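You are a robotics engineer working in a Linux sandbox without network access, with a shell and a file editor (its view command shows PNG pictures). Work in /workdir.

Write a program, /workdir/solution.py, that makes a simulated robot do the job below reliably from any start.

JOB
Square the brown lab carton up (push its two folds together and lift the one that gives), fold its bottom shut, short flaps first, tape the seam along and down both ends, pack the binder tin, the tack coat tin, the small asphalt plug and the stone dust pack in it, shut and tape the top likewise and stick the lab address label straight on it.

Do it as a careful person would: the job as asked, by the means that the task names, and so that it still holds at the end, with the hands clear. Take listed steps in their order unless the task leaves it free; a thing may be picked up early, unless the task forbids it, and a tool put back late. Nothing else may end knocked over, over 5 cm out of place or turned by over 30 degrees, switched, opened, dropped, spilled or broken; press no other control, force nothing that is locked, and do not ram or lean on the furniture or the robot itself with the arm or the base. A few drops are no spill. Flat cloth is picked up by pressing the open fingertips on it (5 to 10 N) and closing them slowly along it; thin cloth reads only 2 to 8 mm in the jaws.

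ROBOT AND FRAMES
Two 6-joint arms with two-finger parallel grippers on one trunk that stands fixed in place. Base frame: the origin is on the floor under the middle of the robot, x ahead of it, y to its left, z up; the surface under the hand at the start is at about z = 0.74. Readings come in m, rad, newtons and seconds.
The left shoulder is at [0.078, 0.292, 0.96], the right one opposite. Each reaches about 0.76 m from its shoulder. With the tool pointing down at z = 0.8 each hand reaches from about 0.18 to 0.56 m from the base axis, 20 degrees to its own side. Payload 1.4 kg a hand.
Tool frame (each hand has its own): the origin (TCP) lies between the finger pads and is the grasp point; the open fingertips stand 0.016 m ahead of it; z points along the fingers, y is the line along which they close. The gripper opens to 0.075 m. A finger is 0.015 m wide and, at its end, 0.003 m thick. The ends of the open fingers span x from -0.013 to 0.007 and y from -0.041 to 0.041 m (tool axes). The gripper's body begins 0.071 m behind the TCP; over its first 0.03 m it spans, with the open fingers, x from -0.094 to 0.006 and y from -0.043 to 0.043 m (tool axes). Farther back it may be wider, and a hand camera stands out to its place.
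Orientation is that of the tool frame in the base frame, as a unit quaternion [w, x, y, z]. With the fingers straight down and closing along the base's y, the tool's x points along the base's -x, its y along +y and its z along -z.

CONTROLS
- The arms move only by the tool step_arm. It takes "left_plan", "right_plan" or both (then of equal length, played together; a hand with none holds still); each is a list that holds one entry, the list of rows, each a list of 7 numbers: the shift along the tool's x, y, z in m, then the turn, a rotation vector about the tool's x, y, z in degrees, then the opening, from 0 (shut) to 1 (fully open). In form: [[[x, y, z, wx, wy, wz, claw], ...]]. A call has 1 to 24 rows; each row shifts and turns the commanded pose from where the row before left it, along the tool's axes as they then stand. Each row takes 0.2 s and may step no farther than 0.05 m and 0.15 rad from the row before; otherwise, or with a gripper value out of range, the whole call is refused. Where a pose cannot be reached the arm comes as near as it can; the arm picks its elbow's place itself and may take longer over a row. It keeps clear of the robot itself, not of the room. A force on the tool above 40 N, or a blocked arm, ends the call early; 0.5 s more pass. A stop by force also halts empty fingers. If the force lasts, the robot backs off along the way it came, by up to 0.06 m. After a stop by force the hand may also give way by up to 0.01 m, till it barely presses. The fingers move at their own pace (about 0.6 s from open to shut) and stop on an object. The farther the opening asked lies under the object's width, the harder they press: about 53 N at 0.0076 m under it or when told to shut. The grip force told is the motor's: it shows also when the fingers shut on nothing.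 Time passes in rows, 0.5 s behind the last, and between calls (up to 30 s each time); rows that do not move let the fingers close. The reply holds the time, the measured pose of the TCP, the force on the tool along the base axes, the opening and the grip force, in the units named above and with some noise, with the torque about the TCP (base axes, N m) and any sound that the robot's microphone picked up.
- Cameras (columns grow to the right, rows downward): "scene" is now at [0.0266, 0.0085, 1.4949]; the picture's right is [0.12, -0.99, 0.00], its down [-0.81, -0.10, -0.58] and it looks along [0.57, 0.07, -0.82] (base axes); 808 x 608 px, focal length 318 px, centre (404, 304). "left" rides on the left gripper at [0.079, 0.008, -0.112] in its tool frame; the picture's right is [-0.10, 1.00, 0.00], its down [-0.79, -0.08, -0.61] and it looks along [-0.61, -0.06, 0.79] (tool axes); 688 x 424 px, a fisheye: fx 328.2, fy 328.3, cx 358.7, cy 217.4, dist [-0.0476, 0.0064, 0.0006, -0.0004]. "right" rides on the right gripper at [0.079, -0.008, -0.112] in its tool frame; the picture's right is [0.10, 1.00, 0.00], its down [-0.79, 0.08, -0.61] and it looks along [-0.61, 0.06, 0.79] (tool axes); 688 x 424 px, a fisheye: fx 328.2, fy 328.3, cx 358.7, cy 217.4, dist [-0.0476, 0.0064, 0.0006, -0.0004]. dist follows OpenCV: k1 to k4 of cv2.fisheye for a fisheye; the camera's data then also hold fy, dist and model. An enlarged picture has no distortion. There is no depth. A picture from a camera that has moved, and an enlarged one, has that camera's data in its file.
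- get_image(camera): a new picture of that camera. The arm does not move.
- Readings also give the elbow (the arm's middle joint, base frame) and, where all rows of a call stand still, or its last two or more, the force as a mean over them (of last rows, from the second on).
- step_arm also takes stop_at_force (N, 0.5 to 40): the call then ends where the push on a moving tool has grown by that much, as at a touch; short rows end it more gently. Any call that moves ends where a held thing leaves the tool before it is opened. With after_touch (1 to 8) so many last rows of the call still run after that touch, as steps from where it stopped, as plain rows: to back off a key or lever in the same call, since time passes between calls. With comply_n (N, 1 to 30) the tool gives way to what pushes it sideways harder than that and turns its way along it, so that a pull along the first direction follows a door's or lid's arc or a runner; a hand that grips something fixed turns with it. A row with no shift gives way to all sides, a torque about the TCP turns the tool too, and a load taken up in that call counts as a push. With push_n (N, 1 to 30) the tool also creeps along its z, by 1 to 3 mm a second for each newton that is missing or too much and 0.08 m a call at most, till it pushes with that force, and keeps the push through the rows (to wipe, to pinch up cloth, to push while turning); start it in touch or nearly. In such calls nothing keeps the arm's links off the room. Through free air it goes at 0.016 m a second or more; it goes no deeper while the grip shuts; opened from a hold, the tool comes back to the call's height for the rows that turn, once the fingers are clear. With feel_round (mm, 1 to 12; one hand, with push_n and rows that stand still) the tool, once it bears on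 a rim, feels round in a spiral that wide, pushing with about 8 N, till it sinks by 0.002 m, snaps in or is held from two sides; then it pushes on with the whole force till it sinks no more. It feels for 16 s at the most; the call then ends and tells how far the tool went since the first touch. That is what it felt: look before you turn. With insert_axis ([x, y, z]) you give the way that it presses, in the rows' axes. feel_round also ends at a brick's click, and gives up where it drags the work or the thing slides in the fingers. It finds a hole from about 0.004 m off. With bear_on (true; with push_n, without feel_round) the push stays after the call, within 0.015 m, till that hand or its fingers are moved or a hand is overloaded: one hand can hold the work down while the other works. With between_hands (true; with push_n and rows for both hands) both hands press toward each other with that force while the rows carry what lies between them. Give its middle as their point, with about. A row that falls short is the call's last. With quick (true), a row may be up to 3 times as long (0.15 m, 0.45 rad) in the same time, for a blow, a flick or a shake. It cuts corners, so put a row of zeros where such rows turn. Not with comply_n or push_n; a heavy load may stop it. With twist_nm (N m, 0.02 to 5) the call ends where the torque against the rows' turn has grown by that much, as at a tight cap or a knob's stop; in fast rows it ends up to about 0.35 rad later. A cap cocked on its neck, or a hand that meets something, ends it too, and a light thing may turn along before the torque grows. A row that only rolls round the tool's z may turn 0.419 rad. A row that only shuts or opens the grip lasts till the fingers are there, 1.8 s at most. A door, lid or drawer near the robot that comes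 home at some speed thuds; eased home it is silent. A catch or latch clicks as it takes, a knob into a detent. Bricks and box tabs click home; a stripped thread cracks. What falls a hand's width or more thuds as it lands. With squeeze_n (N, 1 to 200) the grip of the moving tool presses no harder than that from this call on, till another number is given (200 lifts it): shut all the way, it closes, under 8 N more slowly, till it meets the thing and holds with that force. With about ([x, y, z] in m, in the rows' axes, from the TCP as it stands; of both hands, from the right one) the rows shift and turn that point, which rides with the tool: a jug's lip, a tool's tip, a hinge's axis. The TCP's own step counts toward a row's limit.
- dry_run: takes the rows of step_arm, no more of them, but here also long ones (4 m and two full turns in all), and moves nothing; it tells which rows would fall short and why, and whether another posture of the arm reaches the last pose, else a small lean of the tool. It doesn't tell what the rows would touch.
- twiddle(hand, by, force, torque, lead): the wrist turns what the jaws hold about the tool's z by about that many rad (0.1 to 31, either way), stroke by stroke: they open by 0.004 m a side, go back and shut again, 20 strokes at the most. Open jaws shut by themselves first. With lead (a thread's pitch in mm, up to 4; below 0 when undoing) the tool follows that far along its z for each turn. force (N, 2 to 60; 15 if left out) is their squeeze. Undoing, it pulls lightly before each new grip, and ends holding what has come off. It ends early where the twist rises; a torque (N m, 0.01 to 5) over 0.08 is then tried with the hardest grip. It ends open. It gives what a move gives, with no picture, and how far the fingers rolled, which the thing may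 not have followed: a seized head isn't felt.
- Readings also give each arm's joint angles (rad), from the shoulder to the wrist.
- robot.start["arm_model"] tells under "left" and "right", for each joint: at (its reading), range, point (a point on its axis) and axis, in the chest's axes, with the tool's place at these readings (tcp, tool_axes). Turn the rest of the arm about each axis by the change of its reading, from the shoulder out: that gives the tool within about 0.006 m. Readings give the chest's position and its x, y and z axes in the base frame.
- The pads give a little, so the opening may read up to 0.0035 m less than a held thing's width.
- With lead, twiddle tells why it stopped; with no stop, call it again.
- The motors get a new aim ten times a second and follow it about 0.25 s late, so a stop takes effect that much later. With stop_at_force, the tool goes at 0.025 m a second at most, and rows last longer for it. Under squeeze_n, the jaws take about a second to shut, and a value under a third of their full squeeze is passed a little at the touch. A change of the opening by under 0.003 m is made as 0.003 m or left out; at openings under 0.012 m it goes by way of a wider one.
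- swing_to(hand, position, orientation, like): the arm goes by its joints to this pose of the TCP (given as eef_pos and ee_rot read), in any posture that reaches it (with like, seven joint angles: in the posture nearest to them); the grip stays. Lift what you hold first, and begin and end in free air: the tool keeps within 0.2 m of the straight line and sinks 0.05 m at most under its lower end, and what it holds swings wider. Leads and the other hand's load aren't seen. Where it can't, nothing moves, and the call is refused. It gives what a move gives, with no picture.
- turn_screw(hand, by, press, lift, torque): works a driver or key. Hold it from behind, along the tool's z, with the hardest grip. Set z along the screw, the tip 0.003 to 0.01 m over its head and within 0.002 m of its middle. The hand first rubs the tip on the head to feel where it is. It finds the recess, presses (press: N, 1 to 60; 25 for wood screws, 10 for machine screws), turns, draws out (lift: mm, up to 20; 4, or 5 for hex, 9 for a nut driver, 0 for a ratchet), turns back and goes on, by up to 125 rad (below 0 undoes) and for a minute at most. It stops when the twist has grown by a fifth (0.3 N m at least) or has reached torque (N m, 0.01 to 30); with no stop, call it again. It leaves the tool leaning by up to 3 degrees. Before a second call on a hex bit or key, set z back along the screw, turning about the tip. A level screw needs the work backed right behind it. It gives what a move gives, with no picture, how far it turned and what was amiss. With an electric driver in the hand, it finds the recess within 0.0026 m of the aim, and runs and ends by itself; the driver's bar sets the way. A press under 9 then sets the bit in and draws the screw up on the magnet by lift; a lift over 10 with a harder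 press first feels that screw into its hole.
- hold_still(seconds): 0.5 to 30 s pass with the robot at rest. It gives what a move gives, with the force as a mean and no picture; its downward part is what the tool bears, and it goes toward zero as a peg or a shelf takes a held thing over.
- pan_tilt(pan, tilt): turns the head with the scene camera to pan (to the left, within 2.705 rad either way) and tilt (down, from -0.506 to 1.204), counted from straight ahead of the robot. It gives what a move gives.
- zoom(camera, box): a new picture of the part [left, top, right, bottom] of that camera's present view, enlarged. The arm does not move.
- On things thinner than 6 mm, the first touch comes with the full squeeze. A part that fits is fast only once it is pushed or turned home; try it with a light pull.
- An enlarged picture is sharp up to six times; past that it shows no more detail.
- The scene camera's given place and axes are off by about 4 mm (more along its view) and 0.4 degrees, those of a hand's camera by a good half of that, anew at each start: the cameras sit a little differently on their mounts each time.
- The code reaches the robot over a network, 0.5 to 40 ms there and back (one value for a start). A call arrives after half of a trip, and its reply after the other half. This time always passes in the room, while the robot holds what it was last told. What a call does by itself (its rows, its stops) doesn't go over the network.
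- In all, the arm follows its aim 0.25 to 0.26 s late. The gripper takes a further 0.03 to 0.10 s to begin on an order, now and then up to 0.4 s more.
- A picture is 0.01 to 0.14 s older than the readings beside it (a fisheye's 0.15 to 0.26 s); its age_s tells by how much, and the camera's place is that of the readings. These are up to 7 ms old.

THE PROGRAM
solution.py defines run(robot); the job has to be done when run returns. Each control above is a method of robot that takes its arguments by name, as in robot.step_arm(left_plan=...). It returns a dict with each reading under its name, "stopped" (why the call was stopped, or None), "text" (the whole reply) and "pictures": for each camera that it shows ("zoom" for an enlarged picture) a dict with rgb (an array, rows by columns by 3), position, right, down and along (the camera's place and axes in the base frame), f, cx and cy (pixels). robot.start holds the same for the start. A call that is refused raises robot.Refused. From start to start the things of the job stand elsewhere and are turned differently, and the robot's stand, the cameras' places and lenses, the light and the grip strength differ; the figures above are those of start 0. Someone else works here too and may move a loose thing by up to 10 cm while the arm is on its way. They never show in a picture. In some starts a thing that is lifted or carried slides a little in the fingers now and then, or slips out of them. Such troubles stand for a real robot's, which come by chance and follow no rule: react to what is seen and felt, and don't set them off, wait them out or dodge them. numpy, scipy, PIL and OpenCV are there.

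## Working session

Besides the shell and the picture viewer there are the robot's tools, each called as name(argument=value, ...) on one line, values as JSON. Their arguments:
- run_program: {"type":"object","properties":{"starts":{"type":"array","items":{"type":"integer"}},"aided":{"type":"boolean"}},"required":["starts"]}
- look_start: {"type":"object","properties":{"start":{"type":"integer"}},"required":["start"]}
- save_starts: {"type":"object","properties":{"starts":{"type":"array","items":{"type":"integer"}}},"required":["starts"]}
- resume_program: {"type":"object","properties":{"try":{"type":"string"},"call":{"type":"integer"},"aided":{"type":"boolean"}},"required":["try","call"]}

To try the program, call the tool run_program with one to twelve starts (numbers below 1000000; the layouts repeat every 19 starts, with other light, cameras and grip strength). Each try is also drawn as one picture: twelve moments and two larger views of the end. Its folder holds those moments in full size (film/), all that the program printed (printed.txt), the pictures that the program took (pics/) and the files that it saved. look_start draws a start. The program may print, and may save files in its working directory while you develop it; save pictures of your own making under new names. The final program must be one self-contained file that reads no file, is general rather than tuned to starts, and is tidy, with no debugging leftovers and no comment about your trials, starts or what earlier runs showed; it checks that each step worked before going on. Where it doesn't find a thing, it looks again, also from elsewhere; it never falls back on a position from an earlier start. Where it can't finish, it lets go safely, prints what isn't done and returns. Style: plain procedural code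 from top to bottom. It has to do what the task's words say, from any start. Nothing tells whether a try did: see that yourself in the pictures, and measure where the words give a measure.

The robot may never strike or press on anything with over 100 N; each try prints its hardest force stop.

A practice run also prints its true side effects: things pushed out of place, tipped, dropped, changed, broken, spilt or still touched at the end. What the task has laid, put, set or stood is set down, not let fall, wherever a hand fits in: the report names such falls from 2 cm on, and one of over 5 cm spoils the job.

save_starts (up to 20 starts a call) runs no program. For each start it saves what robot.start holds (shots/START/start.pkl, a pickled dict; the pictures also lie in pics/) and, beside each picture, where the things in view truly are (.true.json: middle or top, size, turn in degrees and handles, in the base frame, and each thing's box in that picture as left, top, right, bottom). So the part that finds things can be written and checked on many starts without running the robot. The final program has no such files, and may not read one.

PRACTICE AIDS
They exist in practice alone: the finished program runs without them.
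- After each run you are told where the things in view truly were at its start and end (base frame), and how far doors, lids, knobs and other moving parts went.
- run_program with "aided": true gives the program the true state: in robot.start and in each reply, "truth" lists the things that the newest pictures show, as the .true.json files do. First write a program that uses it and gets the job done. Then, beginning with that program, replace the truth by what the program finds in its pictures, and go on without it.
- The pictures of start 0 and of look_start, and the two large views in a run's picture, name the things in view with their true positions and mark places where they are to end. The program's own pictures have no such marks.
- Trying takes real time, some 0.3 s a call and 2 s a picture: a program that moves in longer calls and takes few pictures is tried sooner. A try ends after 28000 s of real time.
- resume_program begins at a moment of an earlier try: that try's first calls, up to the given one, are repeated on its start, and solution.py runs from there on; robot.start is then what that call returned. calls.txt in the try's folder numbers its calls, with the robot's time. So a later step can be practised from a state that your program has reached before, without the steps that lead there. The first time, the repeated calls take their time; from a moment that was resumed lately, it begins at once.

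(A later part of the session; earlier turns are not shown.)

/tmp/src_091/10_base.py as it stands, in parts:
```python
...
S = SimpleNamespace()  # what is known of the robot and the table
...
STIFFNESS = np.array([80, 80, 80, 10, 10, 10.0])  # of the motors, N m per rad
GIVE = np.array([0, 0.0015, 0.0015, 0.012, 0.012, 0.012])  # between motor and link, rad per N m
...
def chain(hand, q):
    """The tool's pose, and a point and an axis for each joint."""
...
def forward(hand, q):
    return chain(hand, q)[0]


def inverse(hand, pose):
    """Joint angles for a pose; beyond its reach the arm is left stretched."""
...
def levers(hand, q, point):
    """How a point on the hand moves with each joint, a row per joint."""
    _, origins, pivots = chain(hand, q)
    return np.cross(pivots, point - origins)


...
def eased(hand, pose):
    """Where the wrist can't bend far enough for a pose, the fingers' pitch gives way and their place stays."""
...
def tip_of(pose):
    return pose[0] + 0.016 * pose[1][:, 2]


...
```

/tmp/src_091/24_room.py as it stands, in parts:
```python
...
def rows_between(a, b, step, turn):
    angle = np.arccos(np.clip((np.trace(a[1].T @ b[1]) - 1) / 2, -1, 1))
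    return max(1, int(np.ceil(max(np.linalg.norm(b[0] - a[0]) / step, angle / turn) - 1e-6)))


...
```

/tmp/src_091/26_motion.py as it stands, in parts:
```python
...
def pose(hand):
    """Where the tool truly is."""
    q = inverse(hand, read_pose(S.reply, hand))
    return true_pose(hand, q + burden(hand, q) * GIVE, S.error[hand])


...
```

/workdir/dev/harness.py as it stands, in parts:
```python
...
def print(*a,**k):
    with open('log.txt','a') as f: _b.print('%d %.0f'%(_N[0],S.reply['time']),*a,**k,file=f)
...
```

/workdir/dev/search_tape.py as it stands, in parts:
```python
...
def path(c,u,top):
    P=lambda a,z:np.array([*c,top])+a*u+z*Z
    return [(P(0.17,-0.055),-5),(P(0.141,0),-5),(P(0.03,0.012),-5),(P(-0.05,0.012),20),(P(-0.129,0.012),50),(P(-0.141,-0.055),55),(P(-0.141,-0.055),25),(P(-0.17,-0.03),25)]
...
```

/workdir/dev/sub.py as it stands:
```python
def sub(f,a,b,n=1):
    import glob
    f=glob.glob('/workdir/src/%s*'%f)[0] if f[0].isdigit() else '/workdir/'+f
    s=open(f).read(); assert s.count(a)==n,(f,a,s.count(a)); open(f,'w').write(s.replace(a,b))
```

```bash
cd /workdir; cat src/26_motion.py; cat src/75_closing.py; cat src/90_run.py; cat dev/build.sh; cat dev/harness.py
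```

```text
# ---------------------------------------------------------------- driving the arms

PARK = {hand: (np.array([0.2, 0.52 * side, 1.05]), tool(55 * side, 20)) for hand, side in SIDE.items()}


def ask(control, **arguments):
    reply = getattr(S.robot, control)(**arguments)
    if "left_eef_pos" in reply:
        S.reply = reply
    S.heard += " ".join(line for line in reply["text"].split("\n") if line.startswith("heard"))
    return reply


def wait(seconds):
    for _ in range(int(np.ceil(seconds / 30))):
        ask("hold_still", seconds=seconds / np.ceil(seconds / 30))


def read_pose(reply, hand):
    return np.array(reply[hand + "_eef_pos"]), Rotation.from_quat(np.roll(reply[hand + "_ee_rot"], -1)).as_matrix()


def burden(hand, q):
    """The torques that the load in a hand puts on the joints."""
    if not S.held[hand]:
        return np.zeros(6)
    p, R = forward(hand, q)
    return -S.held[hand].weight * levers(hand, q, p + R @ S.held[hand].centre)[:, 2]


def pose(hand):
    """Where the tool truly is."""
    q = inverse(hand, read_pose(S.reply, hand))
    return true_pose(hand, q + burden(hand, q) * GIVE, S.error[hand])


def tip(hand):
    return tip_of(pose(hand))


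def width(hand):
    return S.reply[hand + "_grip_width"]


def command(hand, aim):
    """What to ask of the robot for the tool to get to an aim; never a joint's end or a stretched elbow."""
    q = motor_angles(hand, aim)
    q -= burden(hand, q) * (1 / STIFFNESS + GIVE)
    q += max(0, FORE_BEND + 0.16 - q[2]) * np.array([0, -0.5, 1, -0.5, 0, 0])
    return forward(hand, np.clip(q, LOW + 0.01, HIGH - 0.01))


def anchor(hand, aim):
    """Rows are steps from the commanded pose, which a stop or a joint's end leaves unknown: set it anew."""
    S.aim[hand] = aim
    p, R = S.sent[hand] = command(hand, aim)
    with suppress(S.robot.Refused):
        ask("swing_to", hand=hand, position=p.tolist(), like=list(S.reply[hand + "_joint angles"]),
            orientation=np.roll(Rotation.from_matrix(R).as_quat(), 1).tolist())


def take_stock():
    for hand in SIDE:
        anchor(hand, pose(hand))


def play(paths, **options):
    """Send a pose per row for each hand."""
    rows = {hand: [] for hand in paths}
    for k in range(max(map(len, paths.values()))):
        aims = {hand: eased(hand, path[min(k, len(path) - 1)]) for hand, path in paths.items()}
        goals = {hand: command(hand, aim) for hand, aim in aims.items()}
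        count = max(rows_between(S.sent[hand], goal, 0.049, 0.148) for hand, goal in goals.items())
        for hand, goal in goals.items():
            (p, R), whole = S.sent[hand], S.sent[hand]
            for q, Q in (between(whole, goal, (i + 1) / count) for i in range(count)):
                rows[hand].append([*(R.T @ (q - p)).tolist(), *np.degrees(rotvec(R.T @ Q)).tolist(), S.claw[hand] / OPEN])
                p, R = q, Q
            S.sent[hand], S.aim[hand] = goal, aims[hand]
    for k in range(0, max(map(len, rows.values())), 24):
        reply = ask("step_arm", **{hand + "_plan": [plan[k:k + 24]] for hand, plan in rows.items()}, **options)
        short = [line for line in reply["text"].split("\n") if "out of reach" in line or "would meet" in line]
        if reply["stopped"] or short:
            take_stock()
            raise Trouble(f"the move was stopped: {reply['stopped'] or short[0]}")


def move(ways, step=0.01, turn=0.08, **options):
    """Both hands in step, in straight lines through their lists of poses."""
    paths, last = {hand: [] for hand in ways}, dict(S.aim)
    for poses in zip(*ways.values()):
        count = max(rows_between(last[hand], goal, step, turn) for hand, goal in zip(ways, poses))
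        for hand, goal in zip(ways, poses):
            paths[hand] += [between(last[hand], goal, (k + 1) / count) for k in range(count)]
            last[hand] = goal
    play(paths, **options)


def together(*stops):
    """Ways for move() from poses that the hands are to pass at the same time."""
    return {hand: [stop[hand] for stop in stops] for hand in stops[0]}


def shift(hand, by, step=0.01):
    move({hand: [moved(S.aim[hand], by)]}, step)


def grip(hand, opening, **options):
    S.claw[hand] = opening
    play({hand: [S.aim[hand]] * 4}, **options)


def settle(goals, tolerance=0.0012):
    """Nudge the aims until the soft arms have truly got to these poses."""
    for _ in range(4):
        misses = {hand: (goal[0] - pose(hand)[0], goal[1] @ pose(hand)[1].T) for hand, goal in goals.items()}
        nudges = {hand: [(S.aim[hand][0] + way, turn @ S.aim[hand][1])] for hand, (way, turn) in misses.items()
                  if np.abs(way).max() > tolerance}
        if not nudges:
            return
        if max(np.linalg.norm(way) for way, _ in misses.values()) > 0.03:
            raise Trouble("a hand is held up")
        move(nudges, 0.02)


def travel(goals, opening=None):
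    """Through free air to a pose for one or both hands, together if they can't meet."""
    goals = {hand: eased(hand, goal) for hand, goal in goals.items()}
    for hand in goals:
        if opening is not None and not S.held[hand]:
            S.claw[hand] = opening
    if len(goals) == 2:
        paths = {hand: route(hand, S.aim[hand], goal) for hand, goal in goals.items()}
        if all(paths.values()):
            least = min(0.02, between_arms(S.aim) - 0.005, between_arms(goals) - 0.005)
            if all(between_arms({hand: path[min(k, len(path) - 1)] for hand, path in paths.items()}) > least
                   for k in range(max(map(len, paths.values())))):
                return play(paths)
    for order in (list(goals), list(goals)[::-1])[:len(goals)]:
        places, paths = dict(S.aim), {}
        for hand in order:
            paths[hand], places[hand] = route(hand, places[hand], goals[hand], places[OTHER[hand]]), goals[hand]
        if all(paths.values()):
            return [play({hand: paths[hand]}) for hand in order]
    raise Trouble("no free way was found for the arm")


def park(*hands):
    away = {hand: PARK[hand] for hand in hands or SIDE if np.linalg.norm(S.aim[hand][0] - PARK[hand][0]) > 0.005}
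    if away:
        travel(away)
    for hand in away:
        anchor(hand, S.aim[hand])


# ---------------------------------------------------------------- folding the flaps

def set_flaps(**angles):
    carton = S.things["carton"]
    note("carton", changed(carton, upper=tuple(angles.get(name, old) for name, old in zip(("left", "right", "near", "far"), carton.upper))))


def fold_short_flaps():
    """Both at once and far into the carton, so that they spring back to level."""
    centre, u, _ = frame()
    hinges = {hand: centre - side * LONG / 2 * u + (WALL / 2 - BOARD) * Z for hand, side in SIDE.items()}

    def fingers(angle, force=0.0, off=0.0, steep=78):
        poses = {}
        for hand, side in SIDE.items():
            along, out = cos(angle) * Z + sin(angle) * side * u, sin(angle) * Z - cos(angle) * side * u
            R = leaning(side * u, -Z, np.interp(angle, (0, 110, 150), (40, 60, steep))) @ rot(Z, 180)
            touch = hinges[hand] + np.interp(angle, (90, 150), (0.06, 0.048)) * along + (0.003 + off) * out
            poses[hand] = pushing(hand, tip_at(touch, R, TIP_EDGE), -force * out, touch)
        return poses

    travel(fingers(0, off=0.03), 0.0)
    move(together(*(fingers(angle, np.interp(angle, (30, 120), (0, 6))) for angle in (*range(0, 131, 10), 137))))
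    wait(8)
    reached = [(tip(hand) - hinges[hand]) @ np.column_stack([Z, side * u]) for hand, side in SIDE.items()]
    move(together(*(fingers(angle, steep=68) for angle in range(130, 59, -10))))
    move(together({hand: moved(pose, 0.05 * Z) for hand, pose in fingers(60).items()}), 0.015)
    if min(heading(way) % 360 for way in reached) < 135:
        raise Trouble("the short flaps did not go down far enough")
    note("carton", changed(S.things["carton"], fold=90.0))
    set_flaps(left=90, right=90)


def fold_long_flap(name):
    """Both hands bear on the flap's edge and roll it down; it springs back half the way."""
    carton = see_carton()
    centre, u, v = frame()
    inward = v if name == "near" else -v
    hinge = centre + WALL / 2 * Z - (SHORT + BOARD) / 2 * inward
    pitch, bearing = (-2, np.array([-0.02, 0.005, -0.013])) if name == "near" else (28, np.array([0.01, 0.012, -0.028]))

    def fingers(angle, force=0.0, up=0.0):
        poses, slant = {}, min(8, 90 - angle)
        for hand, side in SIDE.items():
            touch = hinge + FLAP * (cos(angle) * Z + sin(angle) * inward) + up * Z - 0.055 * side * u
            rest = tip_at(touch, rot(v, -50 * side) @ tool(carton.yaw + 90, pitch), bearing * (1, side, 1))
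            poses[hand] = pushing(hand, rest, force * (sin(slant) * inward - cos(slant) * Z), touch)
        return poses

    travel(fingers(0, up=0.035), 0.0)
    move(together(fingers(0), fingers(0, 6)), 0.008)
    move(together(*(fingers(angle, 8) for angle in np.linspace(0, 90, 13)[1:])), 0.007)
    wait(6)
    short = min(tip(hand)[2] - tip_of(flat)[2] for hand, flat in fingers(90).items())
    move(together(fingers(90), *(fingers(angle, up=0.012) for angle in (80, 70, 60, 50)), fingers(40, up=0.04)), 0.015)
    if short > 0.025:
        set_flaps(left=60, right=60)
        raise Trouble(f"the {name} long flap did not go down")
    set_flaps(**{name: 50})


def fold_flaps():
    bring_carton(work_places)
    if min(S.things["carton"].upper[:2]) < 90:
        fold_short_flaps()
    for k, name in ((2, "near"), (3, "far")):
        if S.things["carton"].upper[k] < 50:
            park()
            fold_long_flap(name)


# ---------------------------------------------------------------- taping

ROLLER_RADIUS = 0.013
CANT = 2.5  # the loaded wrist rides higher than it is aimed, and the tape sticks only under a level roller
ABOVE = forward("left", np.array([-0.55, -0.15, 1.35, 0.3, -0.2, 1.5]))  # clear of the gun's way


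def roller_in_hand():
    load = S.held["right"]
    return load.grasp[1].T @ (level(load.thing.at, GUN_Z) + rot(Z, load.thing.yaw) @ GUN_ROLLER - load.grasp[0])


def gun_pose(point, yaw, lead, force=np.zeros(3)):
    """The right hand's aim for the roller to be at a point, the handle leading it leftward by an angle."""
    load, u = S.held["right"], toward(yaw)
    R = rot(u, -CANT) @ axes(sin(lead) * u - cos(lead) * Z, toward(yaw + 90)) @ tool(load.thing.yaw - 180).T @ load.grasp[1]
    return pushing("right", (point - R @ roller_in_hand(), R), force, point)


def taped(picture, start, end, across):
    """Whether a strip of the carton has tape on it, which is far less blue than the card on either side."""
    points = np.linspace(start, end, 16)[:, None] + np.array([-0.048, -0.011, 0.011, 0.048])[:, None] * across
    logs = np.log(sample(picture, cv2.GaussianBlur(picture.rgb.astype(np.float32), (0, 0), 1.5), points) + 4)
    warm, seen = logs[..., 0] - logs[..., 2], sample(picture, 1 - hidden(picture), points) > 0
    tape, card = warm[:, 1:3][seen[:, 1:3]], warm[:, ::3][seen[:, ::3]]
    return min(len(tape), len(card)) > 7 and np.mean(tape > np.median(card) + 0.22) > 0.85


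def check_tape():
    """The head looks at the seam, and each hand at its end of the carton."""
    park()
    carton = S.things["carton"]
    see_carton(changed(carton, upper=SHUT), changed(carton, upper=(90, 90, 50, 50)))
    centre, u, v = frame()
    middle = centre + (WALL / 2 + BOARD) * Z
    if not taped(close_up(middle, 0.16), middle - 0.115 * u, middle + 0.115 * u, v):
        raise Trouble("the seam is not taped all along")
    note("carton", changed(S.things["carton"], upper=SHUT))
    for hand, side in SIDE.items():
        edge = centre + WALL / 2 * Z - side * (LONG / 2 + BOARD) * u
        stops = viewpoints(hand, edge - 0.025 * Z, unit(0.7 * Z - side * u - 0.3 * v), 0.2, 0.3)
        for stop in islice((stop for stop in stops if side * (stop[0] + stop[1] @ LENS - edge) @ u < -0.1), 2):
            travel({hand: stop}, OPEN)
            wait(0.5)
            if taped(photo(hand), edge - 0.008 * Z, edge - 0.04 * Z, v):
                break
        else:
            raise Trouble(f"the tape does not run down the {hand} end")


def hold_long_flaps():
    """A left finger on each long flap keeps the seam shut. Gives the hand's pose without the push."""
    centre, u, _ = frame()
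    rest = choose([tip_at(centre + (WALL / 2 + BOARD) * Z - back * u, leaning(u, -Z, lean) @ rot(Z, 180))
                   for back, lean in ((0.06, 55), (0.07, 50), (0.075, 44))],
                  lambda rest: [freedom("left", moved(rest, 0.075 * Z))], "hold the long flaps", 0.03)
    travel({"left": moved(rest, 0.075 * Z)}, OPEN)
    for height, force in ((0.035, 0), (0.03, 10), (0.015, 14), (0, 17)):
        move({"left": [pushing("left", moved(rest, height * Z), -force * Z)]}, 0.008)
    if pose("left")[0][2] > rest[0][2] + 0.012:
        raise Trouble("the long flaps do not shut")
    return rest


def tape_seam():
    """Up the right wall, along the seam and down the left wall; then the tape is drawn over the blade."""
    if S.things["carton"].upper == SHUT:  # a pass that was broken off may have done it
        with suppress(Trouble):
            return check_tape()
    locate("gun")
    bring_carton(taping_places, 0.014)
    take_gun(taping_grasp(S.things["gun"]))
    regauge_gun(on_table=True)
    lift("right")
    rest = hold_long_flaps()
    resting = S.things["carton"]
    carton = see_carton(changed(resting, upper=SHUT))
    note("carton", changed(carton, upper=resting.upper))
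    centre, u, v = frame()
    top, wall = WALL / 2 + BOARD + ROLLER_RADIUS, LONG / 2 + BOARD + ROLLER_RADIUS

    def gun(along, height, lead, force=np.zeros(3)):
        return gun_pose(centre + along * u + height * Z - 0.002 * v, carton.yaw, lead, force)

    def press(along, height, lead):
        return gun(along + 0.002, top + height, lead, 6 * u - 0.5 * Z)

    def reached():
        p, R = pose("right")
        return (p + R @ roller_in_hand() - centre) @ u

    def roll(step, *stops):
        move({"right": list(stops)}, step, 0.05)
        check_load("right")

    def brace(style, up=0.0, force=0.0):
        point = centre + (WALL / 2 + BOARD + up) * Z + style[0] * u + style[1] * v
        return pushing("left", tip_at(point, tool(heading(point - base("left")), 27, 103, style[2])), -force * (Z + u / 4))

    def measures(option):
        drop, lead, *style = option
        for right in (gun(-0.152, top - 0.043, lead), gun(-0.165, top - 0.08, lead - drop)):
            yield room("right", right, obstacles(["carton"])) + 0.008
        for left, right in product((brace(style, 0, 12), brace(style, 0.03)),
                                   (gun(-0.157, top - 0.021, lead), press(0.004 - wall, -0.076, lead - drop))):
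            yield min(between_arms({"left": left, "right": right}, loads=False), 0.4 * freedom("left", left))
        yield between_arms({"left": brace(style), "right": gun(-0.15, top - 0.021, lead)}) + 0.01

    drop, lead, *style = choose(product((0, 7, 14), (85, 92, 98), (-0.02, -0.045, 0), (-0.012, -0.035, 0.035), (-20, -10)),
                                measures, "tape the left wall", 0.025)
    halfway = choose((0.02, 0.03, 0.04, 0.05), lambda along: [between_arms(
        {"left": S.aim["left"], "right": gun(along, top, -5, -9 * Z - u)}, loads=False)], "tape the seam", -0.004, -0.012)
    travel({"right": gun(wall + 0.035, -0.014, -5)})
    regauge_gun()
    S.heard = ""
    roll(0.006, gun(wall + 0.02, -0.014, -5), gun(wall, -0.014, -5, -4 * u))
    roll(0.004, gun(wall, 0.031, -5, 0.5 * Z - 4 * u), gun(wall - 0.004, top, -5, 0.5 * Z - 1.5 * u))
    if "rip" not in S.heard:
        raise Trouble("the tape did not stick to the carton")
    roll(0.005, gun(0.114, top + 0.005, -5))
    regauge_gun()
    roll(0.005, gun(0.11, top, -5, -8 * Z))
    roll(0.006, gun(halfway, top, -5, -9 * Z - u))
    note("carton", carton)
    move({"left": [moved(rest, 0.01 * Z), moved(rest, 0.06 * Z - 0.05 * u)]}, 0.012)
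    travel({"left": ABOVE}, 0.0)
    regauge_gun()
    roll(0.008, gun(-0.04, top, 35, -8 * Z - u))
    roll(0.008, gun(-0.105, top, 85, -6 * Z))
    roll(0.004, gun(-0.15, top - 0.003, lead, -3.5 * Z))
    roll(0.004, gun(-0.157, top - 0.021, lead))
    travel({"left": brace(style, 0.03)})
    move({"left": [brace(style), brace(style, 0, 12)]}, 0.008)
    regauge_gun()
    roll(0.004, gun(-0.152, top - 0.043, lead))
    roll(0.004, press(0.004 - wall, -0.043, lead))
    felt = np.clip(reached(), -wall, 0.02 - wall)
    roll(0.004, press(felt, -0.043, lead), press(felt, -0.076, lead - drop))
    roll(0.006, gun(-0.165, top - 0.08, lead - drop))
    move({"left": [brace(style, 0.03)]})
    park("left")
    roll(0.012, gun(-0.175, 0.01, 35), gun(-0.17, 0.11, 22))
    roll(0.018, gun(0.1, 0.11, 0))
    regauge_gun()
    put_down("right", S.held["right"].thing)
    check_tape()
# ---------------------------------------------------------------- the job

def begin(robot):
    vars(S).clear()
    S.robot, S.reply, S.heard, S.things, S.gun_home, S.pinches = robot, robot.start, "", {}, None, []
    S.error = {"scene": np.zeros(6), "left": np.zeros(15), "right": np.zeros(15)}
    S.grey = {camera: np.full(3, 140.0) for camera in S.error}
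    S.held, S.claw, S.sent, S.aim = dict.fromkeys(SIDE), dict.fromkeys(SIDE, OPEN), {}, {}
    take_stock()
    ask("pan_tilt", pan=0.0, tilt=1.05)


def attempt(step, *arguments):
    """Try a step until it works, six times at most."""
    for _ in range(6):
        try:
            step(*arguments)
            return True
        except (Trouble, S.robot.Refused) as trouble:
            print(f"{step.__name__}: {trouble}")
        for _ in range(3):
            try:
                withdraw()
                break
            except (Trouble, S.robot.Refused) as trouble:
                print(f"withdraw: {trouble}")
    return False


STEPS = [("look at the table", look_round),
         ("calibrate the arms", calibrate),
         ("find the things", find_things),
         ("move the tape gun aside", stage_gun),
         ("slide the flat carton into place", drag_flat_carton),
         *((f"keep the {name} within reach", keep_in_reach, name) for name in ITEMS),
         ("square the carton up", square_carton),
         ("stand it bottom up", turn_carton, "on flaps"),
         ("fold its bottom shut", fold_flaps),
         ("tape its bottom", tape_seam),
         ("turn it over", turn_carton, "upright"),
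         *((f"pack the {name}", pack, name) for name in SLOTS),
         ("fold its top shut", fold_flaps),
         ("tape its top", tape_seam),
         ("stick the label on it", stick_label),
         ("put the tape gun back", return_gun)]


def run(robot):
    begin(robot)
    undone = [what for what, *_ in STEPS]
    for what, step, *arguments in STEPS:
        if attempt(step, *arguments):
            undone.remove(what)
        elif step is not stick_label:
            break
    attempt(let_go)
    if undone:
        print("Not done:", "; ".join(undone))
#!/bin/bash
# build.sh        -> self-contained solution.py
# build.sh dev X  -> the same with dev/harness.py appended (X = python lines to add)
cd /workdir; cat src/[0-9]*.py > solution.py
if [ "$1" = dev ]; then { echo; echo "$2"; cat dev/harness.py; } >> solution.py; fi
python3 -m py_compile solution.py && wc -l solution.py
import pickle as _pickle, time as _time, os as _os, sys as _sys, builtins as _b, traceback as _tb
np.set_printoptions(precision=3,suppress=True,linewidth=220)
_G=globals(); TRACE=_G.get('TRACE',()); RESUME=_G.get('RESUME'); LAST=_G.get('LAST',99); ONLY=_G.get('ONLY')
_N=[0]; _TRUTH={}
def print(*a,**k):
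    with open('log.txt','a') as f: _b.print('%d %.0f'%(_N[0],S.reply['time']),*a,**k,file=f)
_solve=solve_errors
def solve_errors(reference,pictures):
    _pickle.dump((reference,pictures,S.things,S.overview,S.table,_TRUTH),open('calib.pkl','wb'))
    r=_solve(reference,pictures); print('solved',len(r[2]),(r[0]['scene']*1000).round(1),*[(np.degrees(r[0][h][:6]).round(1),(r[0][h][6:]*1000).round(0)) for h in SIDE])
    return r
_ask=ask
def ask(control,**kw):
    r=_ask(control,**kw); _N[0]+=1
    if control=='step_arm' and len(S.sent)==2 and not r.get('stopped'):
        for h in SIDE:
            if np.linalg.norm(S.aim[h][0]-PARK[h][0])<0.005 and h+'_plan' in kw and len(kw[h+'_plan'][0])<24 and np.linalg.norm(d:=read_pose(r,h)[0]-S.sent[h][0])>0.012: print('  !! drift',h,(d*1000).round())
    if 'left_eef_pos' in r and len(S.sent)==2:
        with open('rec.pkl','ab') as f: _pickle.dump(dict(n=_N[0],control=control,rows={h:len(kw[h+'_plan'][0]) for h in SIDE if h+'_plan' in kw},where=[(f.name,f.lineno) for f in _tb.extract_stack() if f.name not in('ask','play','run','attempt','<module>')][-5:],
            sent=dict(S.sent),aim=dict(S.aim),pose={h:pose(h) for h in SIDE},read={h:read_pose(r,h) for h in SIDE},force={h:r[h+'_force'] for h in SIDE},width={h:width(h) for h in SIDE},
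            text=[l for l in r['text'].split('\n') if not l.startswith(('left_','right_','time','chest','head pan'))],truth=r.get('truth')),f)
    for t in r.get('truth') or []: _TRUTH[t['name']]=dict(t,n=_N[0])
    h=[l for l in r['text'].split('\n') if l.startswith('heard')]
    if any('thud' in l for l in h): print('  !!',*h)
    if r.get('stopped') and 'stop_at_force' not in kw: print('  !! stopped',r['stopped'])
    return r
def _t(n,age=3):
    t=_TRUTH.get(n); return t if t and t['n']>=_N[0]-age else None
def _g(p):
    """truth -> the program's frame"""
    p=np.array(p,float); a,d=getattr(S,'gauge',(0,np.zeros(2))); return rot(Z,a)@p+[*d,0]
_find=find_things
def find_things():
    _find(); P=[(th.at,_TRUTH[_NAME.get(n,n)]['centre'][:2]) for n,th in S.things.items() if n in LOOKS and _NAME.get(n,n) in _TRUTH]
    if len(P)>2:
        A,B=np.array(P).transpose(1,0,2); a,b=A-A.mean(0),B-B.mean(0); ang=np.degrees(np.arctan2((b[:,0]*a[:,1]-b[:,1]*a[:,0]).sum(),(a*b).sum()))
        S.gauge=(ang,A.mean(0)-rot(Z,ang)[:2,:2]@B.mean(0)); print('  gauge %.2f'%ang,((A.mean(0)-B.mean(0))*1000).round(1),[((x-_g([*y,0])[:2])*1000).round().tolist() for x,y in P])
def _carton():
    g=lambda n:_t(('brown lab carton '+n).strip()); l,r,f,b=g('left wall'),g('right wall'),g(''),g('back wall'); s=''; c=yaw=None
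    if l and r:
        l,r=np.array(l['centre']),np.array(r['centre']); c=(l+r)/2; yaw=heading(r-l)
    elif f and b: c=(np.array(f['centre'])+b['centre'])/2; yaw=f['yaw']
    elif f and (l or r):
        w=l or r; yaw=f['yaw']; c=np.array(w['centre'])+(1 if l else -1)*0.127*toward(yaw)
    a=lambda n:'%.0f'%g(n)['now'] if g(n) else '-'
    s='wall %s bot %s top %s'%(a('left wall') if g('left wall') else a('right wall'),*[','.join(a(f'{n} {e} flap') for n in('left','right','back','front')) for e in('bottom','top')])
    if l is not None and r is not None: s='L%s R%s '%(_g(l),_g(r))*('carry_carton' in FINE)+s
    return (None,None,s) if c is None else (_g(c),yaw+getattr(S,'gauge',[0])[0],s)
_NAME={'gun':'red tape gun','label':'lab address label','feeder':'label feeder'}
def _err(name,th):
    t=_t(_NAME.get(name,name))
    if not t or not th: return '%s %s'%(name,None if not th else th.at.round(3))
    return '%s err %s %s'%(name,((th.at-_g(t['centre'])[:2])*1000).round(1),'%.1f'%((th.yaw-t['yaw']-90*(name=='label')+90)%180-90) if name in('gun','label',PACK) else '')
_match=match; _M=[None]; _MS=[]
def match(*a,**k):
    _M[0]=_match(*a,**k); _MS.append(_M[0]); return _M[0]
_see=see_carton
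def see_carton(*a,**k):
    try: th=_see(*a,**k)
    except Trouble: print('  see_carton failed',max(_MS[-max(1,len(a)):],key=lambda m:m.score),_carton()); raise
    c,yaw,s=_carton()
    print('  carton',th.stance,th.at.round(3),'%.1f fold %.1f'%(th.yaw,th.fold),'share %.2f'%max(_MS[-max(1,len(a)):],key=lambda m:m.score).share,*(('err',((th.at-c[:2])*1000).round(1),'%.1f'%((th.yaw-yaw+90)%180-90)) if c is not None else ()),s); return th
_refine=refine
def refine(name,picture,guess):
    th=_refine(name,picture,guess)
    if picture.camera!='scene': _pickle.dump((name,changed(picture,rgb=cv2.imencode('.png',picture.rgb)[1]),guess,_state(),{k:v for k,v in S.reply.items() if k!='pictures'},_t(_NAME.get(name,name))),open('spot%d.pkl'%_N[0],'wb'))
    if picture is not S.overview: print('  seen',picture.camera,_err(name,th),'share %.2f vis %.2f'%(_M[0].share,_M[0].visible))
    return th
_regauge=regauge_gun
def regauge_gun(*a,**k):
    g=S.held['right'].grasp
    _regauge(*a,**k); h=S.held['right'].grasp; t=_t('red tape gun',1)
    print('  regauge',(g[1].T@(h[0]-g[0])*1000).round(1),'%.1f'%np.degrees(rotvec(g[1].T@h[1])[1]),t and 't%s'%t['tilt'],S.heard[-25:])
_taped=taped
def taped(picture,*a):
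    ok=_taped(picture,*a); print('  taped',picture.camera,ok)
    cv2.imwrite('tail_%04d_%s_%s.png'%(_N[0],picture.camera,ok),aimed(picture,(a[0]+a[1])/2,0.14,200).rgb[...,::-1].astype(np.uint8)); return ok
_choose=choose
def brief(o):
    if isinstance(o,SimpleNamespace): return '(%.2f %.2f %.0f)'%(*o.at[:2],o.yaw)
    if isinstance(o,np.ndarray): return str(o.round(3)) if o.ndim==1 else 'z'+str(o[:,2].round(2))
    if isinstance(o,(tuple,list)): return '['+' '.join(map(brief,o))+']'
    return str(o)
def choose(options,measure,what,*a):
    o=_choose(options,measure,what,*a); print('  choose',what,brief(o),'%.0f'%(1000*min(measure(o)))); return o
_play=play
FINE=_G.get('FINE',{})
def play(paths,**k):
    fine=[FINE[f.name] for f in _tb.extract_stack() if f.name in FINE]; n=max(map(len,paths.values()))
    if fine and n>fine[0] and not any(f.name in('travel','park') for f in _tb.extract_stack()):
        for i in range(0,n,fine[0]): play({h:p[i:i+fine[0]] or p[-1:] for h,p in paths.items()},**k)
        return
    try: r=_play(paths,**k)
    except Trouble:
        print('  !! at',[(f.name,f.lineno) for f in _tb.extract_stack()][-4:-1],*[(h,tip(h),S.reply[h+'_force']) for h in SIDE]); ask('get_image',camera='scene'); raise
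    st=[f for f in _tb.extract_stack() if f.name in TRACE]
    if st and not any(f.name in('travel','park') for f in _tb.extract_stack()):
        if _G.get('ZOOM'): cv2.imwrite('z%04d.png'%_N[0],close_up(np.array(_G['ZOOM'][:3]),_G['ZOOM'][3]).rgb[...,::-1])
        else: ask('get_image',camera='scene')
        c,yaw,s=_carton(); o=''
        for h in paths:
            p,R=pose(h); o+=' %s tip %s off %s F %s w %.3f'%(h[0],tip(h),((p-S.aim[h][0])*1000).round(0),np.round(S.reply[h+'_force']),width(h))
            if st[-1].name=='carry_carton': o=o[:o.rindex(' off')]+' y%.0f F%.0f'%(R[1,1]*100,S.reply[h+'_force'][1])
            if S.held[h] and (t:=_t(_NAME.get(S.held[h].name,S.held[h].name))): o+=' %s %s y%s t%s'%(S.held[h].name[:3],_g(t['centre']),t['yaw'],t['tilt'])
        if 'label' in st[-1].name and (t:=_t('lab address label',1)): s='lab %s y%.1f t%s %s'%(_g(t['centre']),t['yaw']+S.gauge[0],t['tilt'],t['foot_top_z'])
        print('   ',st[-1].name[:6],st[-1].lineno,o,'|',None if c is None else c.round(3),None if yaw is None else round(yaw,1),s,S.heard[-30:].replace('heard: ',''))
    return r
def _tails(tag):
    park(); see_carton(); centre,u,v=frame(); pics={}
    for hand,side in SIDE.items():
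        target=centre-side*LONG/2*u+0.02*Z
        stop=next(viewpoints(hand,target,unit(-side*u+0.8*Z-0.3*v),0.2,0.3),None)
        if stop: travel({hand:stop}); wait(0.5); pics[hand]=aimed(photo(hand),target,0.12,300); cv2.imwrite('tail_%s_%s.png'%(tag,hand),pics[hand].rgb[...,::-1].astype(np.uint8))
    _pickle.dump((pics,S.things['carton']),open('tail_%s.pkl'%tag,'wb')); park()
def _state(): return {k:v for k,v in vars(S).items() if k not in('robot','reply')}
def run(robot):
    first=0
    global RESUME
    if isinstance(RESUME,list):
        def _when(r):
            n=_pickle.load(open('/workdir/runs/%s/ckpt%d.pkl'%r,'rb'))['calls']
            return next(float(l.split()[1]) for l in open('/workdir/runs/%s/calls.txt'%r[0]) if l.split()[0]==str(n))
        RESUME=min(RESUME,key=lambda r:abs(_when(r)-robot.start['time']))
    if RESUME:
        vars(S).update(_pickle.load(open('/workdir/runs/%s/ckpt%d.pkl'%RESUME,'rb'))); S.robot,S.reply=robot,robot.start; first=RESUME[1]; _N[0]=S.calls
    else: begin(robot)
    steps=list(enumerate(STEPS))[first:LAST+1] if not ONLY else [(n,STEPS[n] if isinstance(n,int) else n) for n in ONLY if not isinstance(n,int) or n>=first]
    for k,(number,(what,step,*arguments)) in enumerate(steps):
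        number=number if isinstance(number,int) else 50+k
        S.calls=_N[0]; _pickle.dump(_state(),open('ckpt%d.pkl'%number,'wb')); print('== step',number,what,'cpu %.0f'%_time.process_time())
        try: ok=attempt(_G[step.__name__] if not isinstance(step,str) else _G[step],*arguments)
        except Exception: print(_tb.format_exc()); _b.print('CRASH in',what); return
        if ok and what.startswith('tape') and _G.get('TAILS'):
            try: _tails(what.split()[-1])
            except Exception: print(_tb.format_exc())
        if not ok: print('FAILED',what); _b.print('FAILED',what); return
    S.calls=_N[0]; _pickle.dump(_state(),open('ckpt%d.pkl'%(number+1),'wb')); print('== end')
    park(); ask('get_image',camera='scene'); print(_carton())
```

```bash
cd /workdir; python3 - <<'E'
import sys; sys.path.insert(0,'dev')
from sub import sub
sub('10','''    bend = levers(hand, q, point) @ force * (1 / STIFFNESS + GIVE)
    return forward(hand, q + bend * 0.1 / max(0.1, np.linalg.norm(bend @ levers(hand, q, pose[0]))))
''','''    bend = levers(hand, q, point) @ force * (1 / STIFFNESS + GIVE)
    offset, twist = np.linalg.norm(bend @ levers(hand, q, pose[0])), np.linalg.norm(bend @ chain(hand, q)[2])
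    return forward(hand, q + bend / max(1, offset / 0.1, twist / 0.305))
''')
sub('24','''    count = 4 * max(rows_between(*pair, 0.004, 0.013) for pair in zip(probe, probe[1:])) // 10 + 1
''','''    pace = 6 if S.held[hand] and S.held[hand].weight > 2 else 10
    count = 4 * max(rows_between(*pair, 0.004, 0.013) for pair in zip(probe, probe[1:])) // pace + 1
''')
E
grep -n "weight" src/*.py; grep -n "pushing(" src/*.py
```

```text
src/10_base.py:160:    """How far each link hangs off its motor under the arm's own weight."""
src/24_room.py:86:    pace = 6 if S.held[hand] and S.held[hand].weight > 2 else 10
src/26_motion.py:28:    return -S.held[hand].weight * levers(hand, q, p + R @ S.held[hand].centre)[:, 2]
src/60_handling.py:45:def fasten(hand, name, grasp, weight, centre):
src/60_handling.py:48:    S.held[hand] = SimpleNamespace(name=name, thing=thing, grasp=grasp, width=width(hand), weight=weight,
src/60_handling.py:59:def take(hand, name, grasp, opening, size, weight, squeeze):
src/60_handling.py:72:    fasten(hand, name, grasp, weight, level(seen.at, grasp[0][2]) + 0.01 * toward(seen.yaw) * (name == "gun"))
src/60_handling.py:88:    S.held[hand].weight = 0.0
src/85_label.py:67:    S.held["left"] = SimpleNamespace(name="label", width=width("left"), weight=0.0, centre=np.zeros(3), skin=skin([hanging]),
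src/10_base.py:199:def pushing(hand, pose, force, point=None):
src/65_squaring.py:85:    move({hand: [pushing(hand, poses[hand], SIDE[hand] * force * way - (hand == "left") * Z)] for hand in SIDE}, 0.008)
src/65_squaring.py:123:                "right": pushing("right", tip_at(point, tool(carton.yaw + 90)), -force * Z)}
src/70_turning.py:20:    return pushing(hand, tip_at(touch, R, cos(roll) * TIP_EDGE), force * inward, touch)
src/75_closing.py:19:            poses[hand] = pushing(hand, tip_at(touch, R, TIP_EDGE), -force * out, touch)
src/75_closing.py:47:            poses[hand] = pushing(hand, rest, force * (sin(slant) * inward - cos(slant) * Z), touch)
src/75_closing.py:88:    return pushing("right", (point - R @ roller_in_hand(), R), force, point)
src/75_closing.py:130:        move({"left": [pushing("left", moved(rest, height * Z), -force * Z)]}, 0.008)
src/75_closing.py:169:        return pushing("left", tip_at(point, tool(heading(point - base("left")), 27, 103, style[2])), -force * (Z + u / 4))
src/80_packing.py:67:    move({hand: [pushing(hand, moved(start, share * level(way, 0)), -6 * Z) for share in (0, 0.5, 1.15)]}, 0.005)
src/85_label.py:86:        return pushing("right", tip_at(middle + along * u + up * Z, tool(heading(u) + 170, 25, 0)), -force * Z)
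```

```bash
cd /workdir; cat dev/mock2.py | head -80; cat dev/mockall.sh
```

```text
"""kinematic mock of the real program: python3 dev/mock2.py 0 1 2 ... ; perception is replaced by the truth"""
import sys,glob,pickle,time,traceback,collections,numpy as np
sys.path.insert(0,'/workdir/dev')
from layouts import truth
np.set_printoptions(precision=3,suppress=True,linewidth=200)
for f in sorted(glob.glob('/workdir/src/[0-9]*.py')): exec(compile(open(f).read(),f,'exec'))
NAMES={'gun':'red tape gun','label':'lab address label'}
def cloud3(*a):
    p,l,j=arm_cloud(*a); return np.vstack([p,l]),np.r_[np.zeros(len(p)),np.full(len(l),0.036)],j
class Mock:
    class Refused(Exception): pass
    def __init__(s,n):
        s.start=pickle.load(open(f'/workdir/shots/{n}/start.pkl','rb')); s.T=truth(n)
        f=f'/workdir/runs/070_start{n}/b.pkl'
        if n in(4,8,13,17): s.T.update({t['name']:t for t in pickle.load(open(f,'rb'))['truth']})
        if n==15: s.T['red tape gun']=dict(centre=[0.37,-0.275,0.769],yaw=10)
        s.r={k:v for k,v in s.start.items() if k not in('pictures','truth')}; s.P={h:read_pose(s.r,h) for h in SIDE}; s.low={}; s.calls=0; s.pics=0
    def reply(s,dt=0.0,**k):
        s.r['time']+=dt; s.calls+=1
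        for h in SIDE: s.r[h+'_eef_pos']=list(s.P[h][0]); s.r[h+'_ee_rot']=list(np.roll(Rotation.from_matrix(s.P[h][1]).as_quat(),1))
        return {**s.r,'text':'','stopped':None,**k}
    def mark(s,what,value):
        names=[f.name for f in traceback.extract_stack() if '/src/' in f.filename and f.name not in('run','attempt','play','ask','move','shift','travel','<listcomp>','park','settle','grip')]
        key=('/'.join(names[-2:]),what)
        s.low[key]=min(s.low.get(key,1),value)
    def step_arm(s,**kw):
        pl={h:kw[h+'_plan'][0] for h in SIDE if h+'_plan' in kw}; n=len(next(iter(pl.values())))
        assert all(len(r)==n for r in pl.values()) and 1<=n<=24
        for i in range(n):
            for h,rows in pl.items():
                r=np.array(rows[i]); assert np.linalg.norm(r[:3])<=0.05 and np.linalg.norm(np.radians(r[3:6]))<=0.15 and 0<=r[6]<=1
                p,R=s.P[h]; s.P[h]=(p+R@r[:3],R@turned(np.radians(r[3:6]))); s.r[h+'_grip_width']=max(0.075*r[6],s.between(h))
                if CHECK and (i%2 or i==n-1):
                    pts,rad,_=cloud3(h,s.P[h] if not NOISE else true_pose(h,inverse(h,s.P[h]),S.error[h]),s.r[h+'_grip_width']+0.008*(s.between(h)>0))
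                    s.mark(h+' body',(gaps(stacked(BODY),pts)-rad).min())
                    for name,th in S.things.items():
                        if name!='carton' and not(NOISE and any(f.name in('take','take_label','drag_item') for f in traceback.extract_stack()) and name!='feeder') and name not in [l.name for l in S.held.values() if l]: s.mark(h+' '+name,(gaps(stacked(shape(name,th)),pts)-rad).min())
            if CHECK and (i%2 or i==n-1):
                d=raw_arms(s.P,False); fr=[x for x in traceback.extract_stack() if '/src/' in x.filename]
                s.mark('arms'+(' L%d %s'%([x for x in fr if x.name in('tape_seam','lay_label','fold_short_flaps','fold_long_flap','carry_carton') or x is fr[1]][-1].lineno,nearest(s.P)) if d<0.003 else ''),d)
        return s.reply(0.2*n+0.5,stopped='touch' if 'stop_at_force' in kw else None)
    def between(s,h): return 0.0
    def hold_still(s,seconds): return s.reply(seconds)
    def pan_tilt(s,pan,tilt): return s.reply(1)
    def swing_to(s,hand,position,orientation,like):
        s.P[hand]=(np.array(position),Rotation.from_quat(np.roll(orientation,-1)).as_matrix()); return s.reply(1)
def photo(camera): S.robot.pics+=1
def close_up(*a): S.robot.pics+=1
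def corrected(p,e): return p
def noisy():
    if not NOISE: return S.error
    g=S.robot.rng; e=dict(S.error)
    for h in SIDE: e[h]=np.r_[np.radians(g.uniform(-1,1,6)*[0.7,1.2,0.7,6,4,4.5]),g.uniform(-1,1,3)*[0.016,0.005,0.006],np.zeros(6)]
    return e
NOISE=next((int(a[2:]) for a in sys.argv if a.startswith('-n')),0)
def solve_errors(ref,pics): return noisy(),S.things['poster'],['left','right']*10
def look_round():
    park(); T=S.robot.T; t=T['brown lab carton inside']; a=t['yaw']; at=(np.array(t['top'])+0.0445*toward(a+90)+0.085*toward(a))[:2]
    front,mid=TABLES[S.robot.n]; S.table=np.array([front,front+0.7,mid-0.7,mid+0.7]); S.overview=None
    S.things={'poster':SimpleNamespace(at=np.array([front+0.46,mid]),yaw=0.0,lean=30.0),'carton':SimpleNamespace(at=at,yaw=a,stance='lying',fold=2.0,upper=(0,0,0,0),lower=(0,0,0,0))}
    for n in('gun','label',*ITEMS):
        t=T[NAMES.get(n,n)]; note(n,SimpleNamespace(at=np.array(t['centre'][:2]),yaw=t['yaw']+90*(n=='label')))
TABLES=pickle.load(open('/workdir/dev/tables.pkl','rb'))
exec(open('/workdir/dev/mock_stubs.py').read())
import inspect
def nearest(P):
    cl=[]
    for hand in SIDE:
        points,radii,joints=cloud3(hand,P[hand],None,False)
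        names=sum([[nm]*len(b) for nm,b in zip(('f','f','plate','b1','b2','cam','stalk'),hand_blocks(0.0))],[])+['fore']*8+['wr']*3+['up']*14
        cl.append((np.vstack([points,np.linspace(joints[1],joints[2],14)]),np.r_[radii,np.full(14,0.027)],names))
    (a,ra,na),(b,rb,nb)=cl; D=cdist(a,b)-ra[:,None]-rb; i,j=np.unravel_index(D.argmin(),D.shape); return na[i]+'-'+nb[j]
exec(inspect.getsource(whole_arm).replace("whole_arm","raw_arm").replace("command(hand, aim)","aim")); exec(inspect.getsource(between_arms).replace("between_arms","raw_arms").replace("whole_arm","raw_arm"))
_play=play
def play(paths,**k):
    if '-a' in sys.argv and len(paths)==2 and any(x.name=='fold_short_flaps' for x in traceback.extract_stack()): print([round(1000*between_arms({h:p[min(k,len(p)-1)] for h,p in paths.items()})) for k in range(len(paths['left']))][-12:])
    for h,p in paths.items():
        for a in p[::2]+p[-1:]: S.robot.mark(h+' limit',0.1*freedom(h,eased(h,a))+0.004)
        if '-l' in sys.argv:
            f=[freedom(h,eased(h,a)) for a in p]; i=int(np.argmin(f))
#!/bin/bash
cd /workdir
(python3 dev/mock2.py $@ 0 1 2 3 4 5 6 7 8 > /tmp/m1.txt 2>&1 & python3 dev/mock2.py $@ 9 10 11 12 13 14 15 16 17 18 > /tmp/m2.txt 2>&1; wait); cat /tmp/m1.txt /tmp/m2.txt | grep -v '^  *File\|^     \|^$' | cut -c1-330
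```

```bash
cd /workdir; sed -n 80,140p dev/mock2.py; cp dev/mock2.py /tmp/mock_tw.py; python3 - <<'E'
s=open('/tmp/mock_tw.py').read()
s=s.replace("_play=play\n","""_pushing=pushing; TW={}
def pushing(hand,pose,force,point=None):
    pt=tip_of(pose) if point is None else point
    q=inverse(hand,eased(hand,pose)); bend=levers(hand,q,pt)@force*(1/STIFFNESS+GIVE)
    o,t=np.linalg.norm(bend@levers(hand,q,pose[0])),np.linalg.norm(bend@chain(hand,q)[2]); k=min(1,0.1/max(o,1e-9))
    f=traceback.extract_stack()[-2]; key=(f.filename.split('/')[-1],f.lineno); TW[key]=max(TW.get(key,0),t*k)
    return _pushing(hand,pose,force,point)
import atexit; atexit.register(lambda:print({k:round(v,3) for k,v in TW.items()}))
_play=play
""",1)
open('/tmp/mock_tw.py','w').write(s)
E
(timeout 250 python3 /tmp/mock_tw.py -q 0 5 > /tmp/a.txt 2>&1 & timeout 250 python3 /tmp/mock_tw.py -q 8 12 > /tmp/b.txt 2>&1; wait); cut -c1-400 /tmp/a.txt /tmp/b.txt
```

```text
            f=[freedom(h,eased(h,a)) for a in p]; i=int(np.argmin(f))
            if f[i]<-0.02: print('  limit',h,'%.2f'%f[i],i,len(p),p[i][0],inverse(h,p[i]),[(x.name,x.lineno) for x in traceback.extract_stack() if '/src/' in x.filename][2:5])
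    return _play(paths,**k)
CHECK='-q' not in sys.argv
if __name__=='__main__':
  for n in [int(a) for a in sys.argv[1:] if a.isdigit()] or range(19):
    M=Mock(n); M.n=n; M.rng=np.random.default_rng(n+100*NOISE); t0=time.process_time()
    try: run(M)
    except Exception: print(''.join(traceback.format_exc().splitlines(True)[-7:]))
    print(f"== {n}: t={M.r['time']:.0f} calls={M.calls} pics={M.pics} cpu={time.process_time()-t0:.1f}",'; '.join(f'{a} {b} {v*1000:.0f}' for (a,b),v in M.low.items() if v<0.003))
   choose put the binder tin down 8 
== 0: t=1251 calls=548 pics=120 cpu=17.4 
== 5: t=1177 calls=509 pics=114 cpu=15.5 
{('80_packing.py', 67): np.float64(0.215), ('65_squaring.py', 85): np.float64(0.276), ('65_squaring.py', 123): np.float64(0.026), ('70_turning.py', 20): np.float64(0.25), ('fold_short_flaps', 12): np.float64(0.178), ('75_closing.py', 47): np.float64(0.243), ('75_closing.py', 130): np.float64(0.319), ('75_closing.py', 88): np.float64(0.35), ('tape_seam', 34): np.float64(0.341), ('85_label.py', 86):
   choose pinch the label 7 
== 8: t=1232 calls=538 pics=117 cpu=15.5 
== 12: t=1221 calls=531 pics=118 cpu=15.6 
{('65_squaring.py', 85): np.float64(0.288), ('65_squaring.py', 123): np.float64(0.025), ('70_turning.py', 20): np.float64(0.25), ('fold_short_flaps', 12): np.float64(0.178), ('75_closing.py', 47): np.float64(0.243), ('75_closing.py', 130): np.float64(0.319), ('75_closing.py', 88): np.float64(0.35), ('tape_seam', 34): np.float64(0.341), ('85_label.py', 86): np.float64(0.121), ('80_packing.py', 67):
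```

```bash
cd /workdir; python3 - <<'E'
s=open('/tmp/mock_tw.py').read()
s=s.replace("f=traceback.extract_stack()[-2]; key=(f.filename.split('/')[-1],f.lineno); TW[key]=max(TW.get(key,0),t*k)","""st=traceback.extract_stack(); f=[x for x in st if x.name in('tape_seam','hold_long_flaps')]
    if f and not any(x.name=='choose' for x in st) and t>0.2: print(hand,f[-1].name,f[-1].lineno,force.round(1),'off %.3f twist %.3f -> %.3f'%(o,t,t*k))""")
open('/tmp/mock_tw2.py','w').write(s)
E
timeout 250 python3 /tmp/mock_tw2.py -q 5 | cut -c1-200
```

```text
left tape_seam 7 [  0. -11.   0.] off 0.050 twist 0.206 -> 0.206
left tape_seam 7 [  0. -11.   0.] off 0.053 twist 0.211 -> 0.211
left tape_seam 7 [  0. -11.   0.] off 0.050 twist 0.206 -> 0.206
left tape_seam 7 [  0. -11.   0.] off 0.050 twist 0.206 -> 0.206
left tape_seam 7 [  0. -11.   0.] off 0.050 twist 0.207 -> 0.207
left tape_seam 7 [  0. -11.   0.] off 0.051 twist 0.209 -> 0.209
left tape_seam 7 [  0. -11.   0.] off 0.052 twist 0.210 -> 0.210
left tape_seam 7 [  0. -11.   0.] off 0.053 twist 0.211 -> 0.211
left tape_seam 7 [  0. -11.   0.] off 0.053 twist 0.211 -> 0.211
left hold_long_flaps 130 [ -0.  -0. -10.] off 0.064 twist 0.210 -> 0.210
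left hold_long_flaps 130 [ -0.  -0. -14.] off 0.091 twist 0.294 -> 0.294
left hold_long_flaps 130 [ -0.  -0. -17.] off 0.112 twist 0.357 -> 0.319
right tape_seam 58 [-0. -0. -8.] off 0.087 twist 0.295 -> 0.295
right tape_seam 59 [-0.  1. -9.] off 0.097 twist 0.350 -> 0.350
left tape_seam 69 [ -0.   3. -12.] off 0.124 twist 0.414 -> 0.334
left tape_seam 7 [  0. -11.   0.] off 0.052 twist 0.211 -> 0.211
left tape_seam 7 [  0. -11.   0.] off 0.055 twist 0.217 -> 0.217
left tape_seam 7 [  0. -11.   0.] off 0.052 twist 0.211 -> 0.211
left tape_seam 7 [  0. -11.   0.] off 0.052 twist 0.211 -> 0.211
left tape_seam 7 [  0. -11.   0.] off 0.053 twist 0.212 -> 0.212
left tape_seam 7 [  0. -11.   0.] off 0.054 twist 0.214 -> 0.214
left tape_seam 7 [  0. -11.   0.] off 0.054 twist 0.215 -> 0.215
left tape_seam 7 [  0. -11.   0.] off 0.055 twist 0.217 -> 0.217
left tape_seam 7 [  0. -11.   0.] off 0.055 twist 0.217 -> 0.217
left hold_long_flaps 130 [ -0.  -0. -10.] off 0.069 twist 0.210 -> 0.210
left hold_long_flaps 130 [ -0.  -0. -14.] off 0.097 twist 0.293 -> 0.293
left hold_long_flaps 130 [ -0.  -0. -17.] off 0.119 twist 0.355 -> 0.299
right tape_seam 58 [-0. -0. -8.] off 0.087 twist 0.294 -> 0.294
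right tape_seam 59 [-0.  1. -9.] off 0.097 twist 0.347 -> 0.347
left tape_seam 69 [ -0.   3. -12.] off 0.134 twist 0.415 -> 0.310
== 5: t=1177 calls=509 pics=114 cpu=15.6 
{}
```

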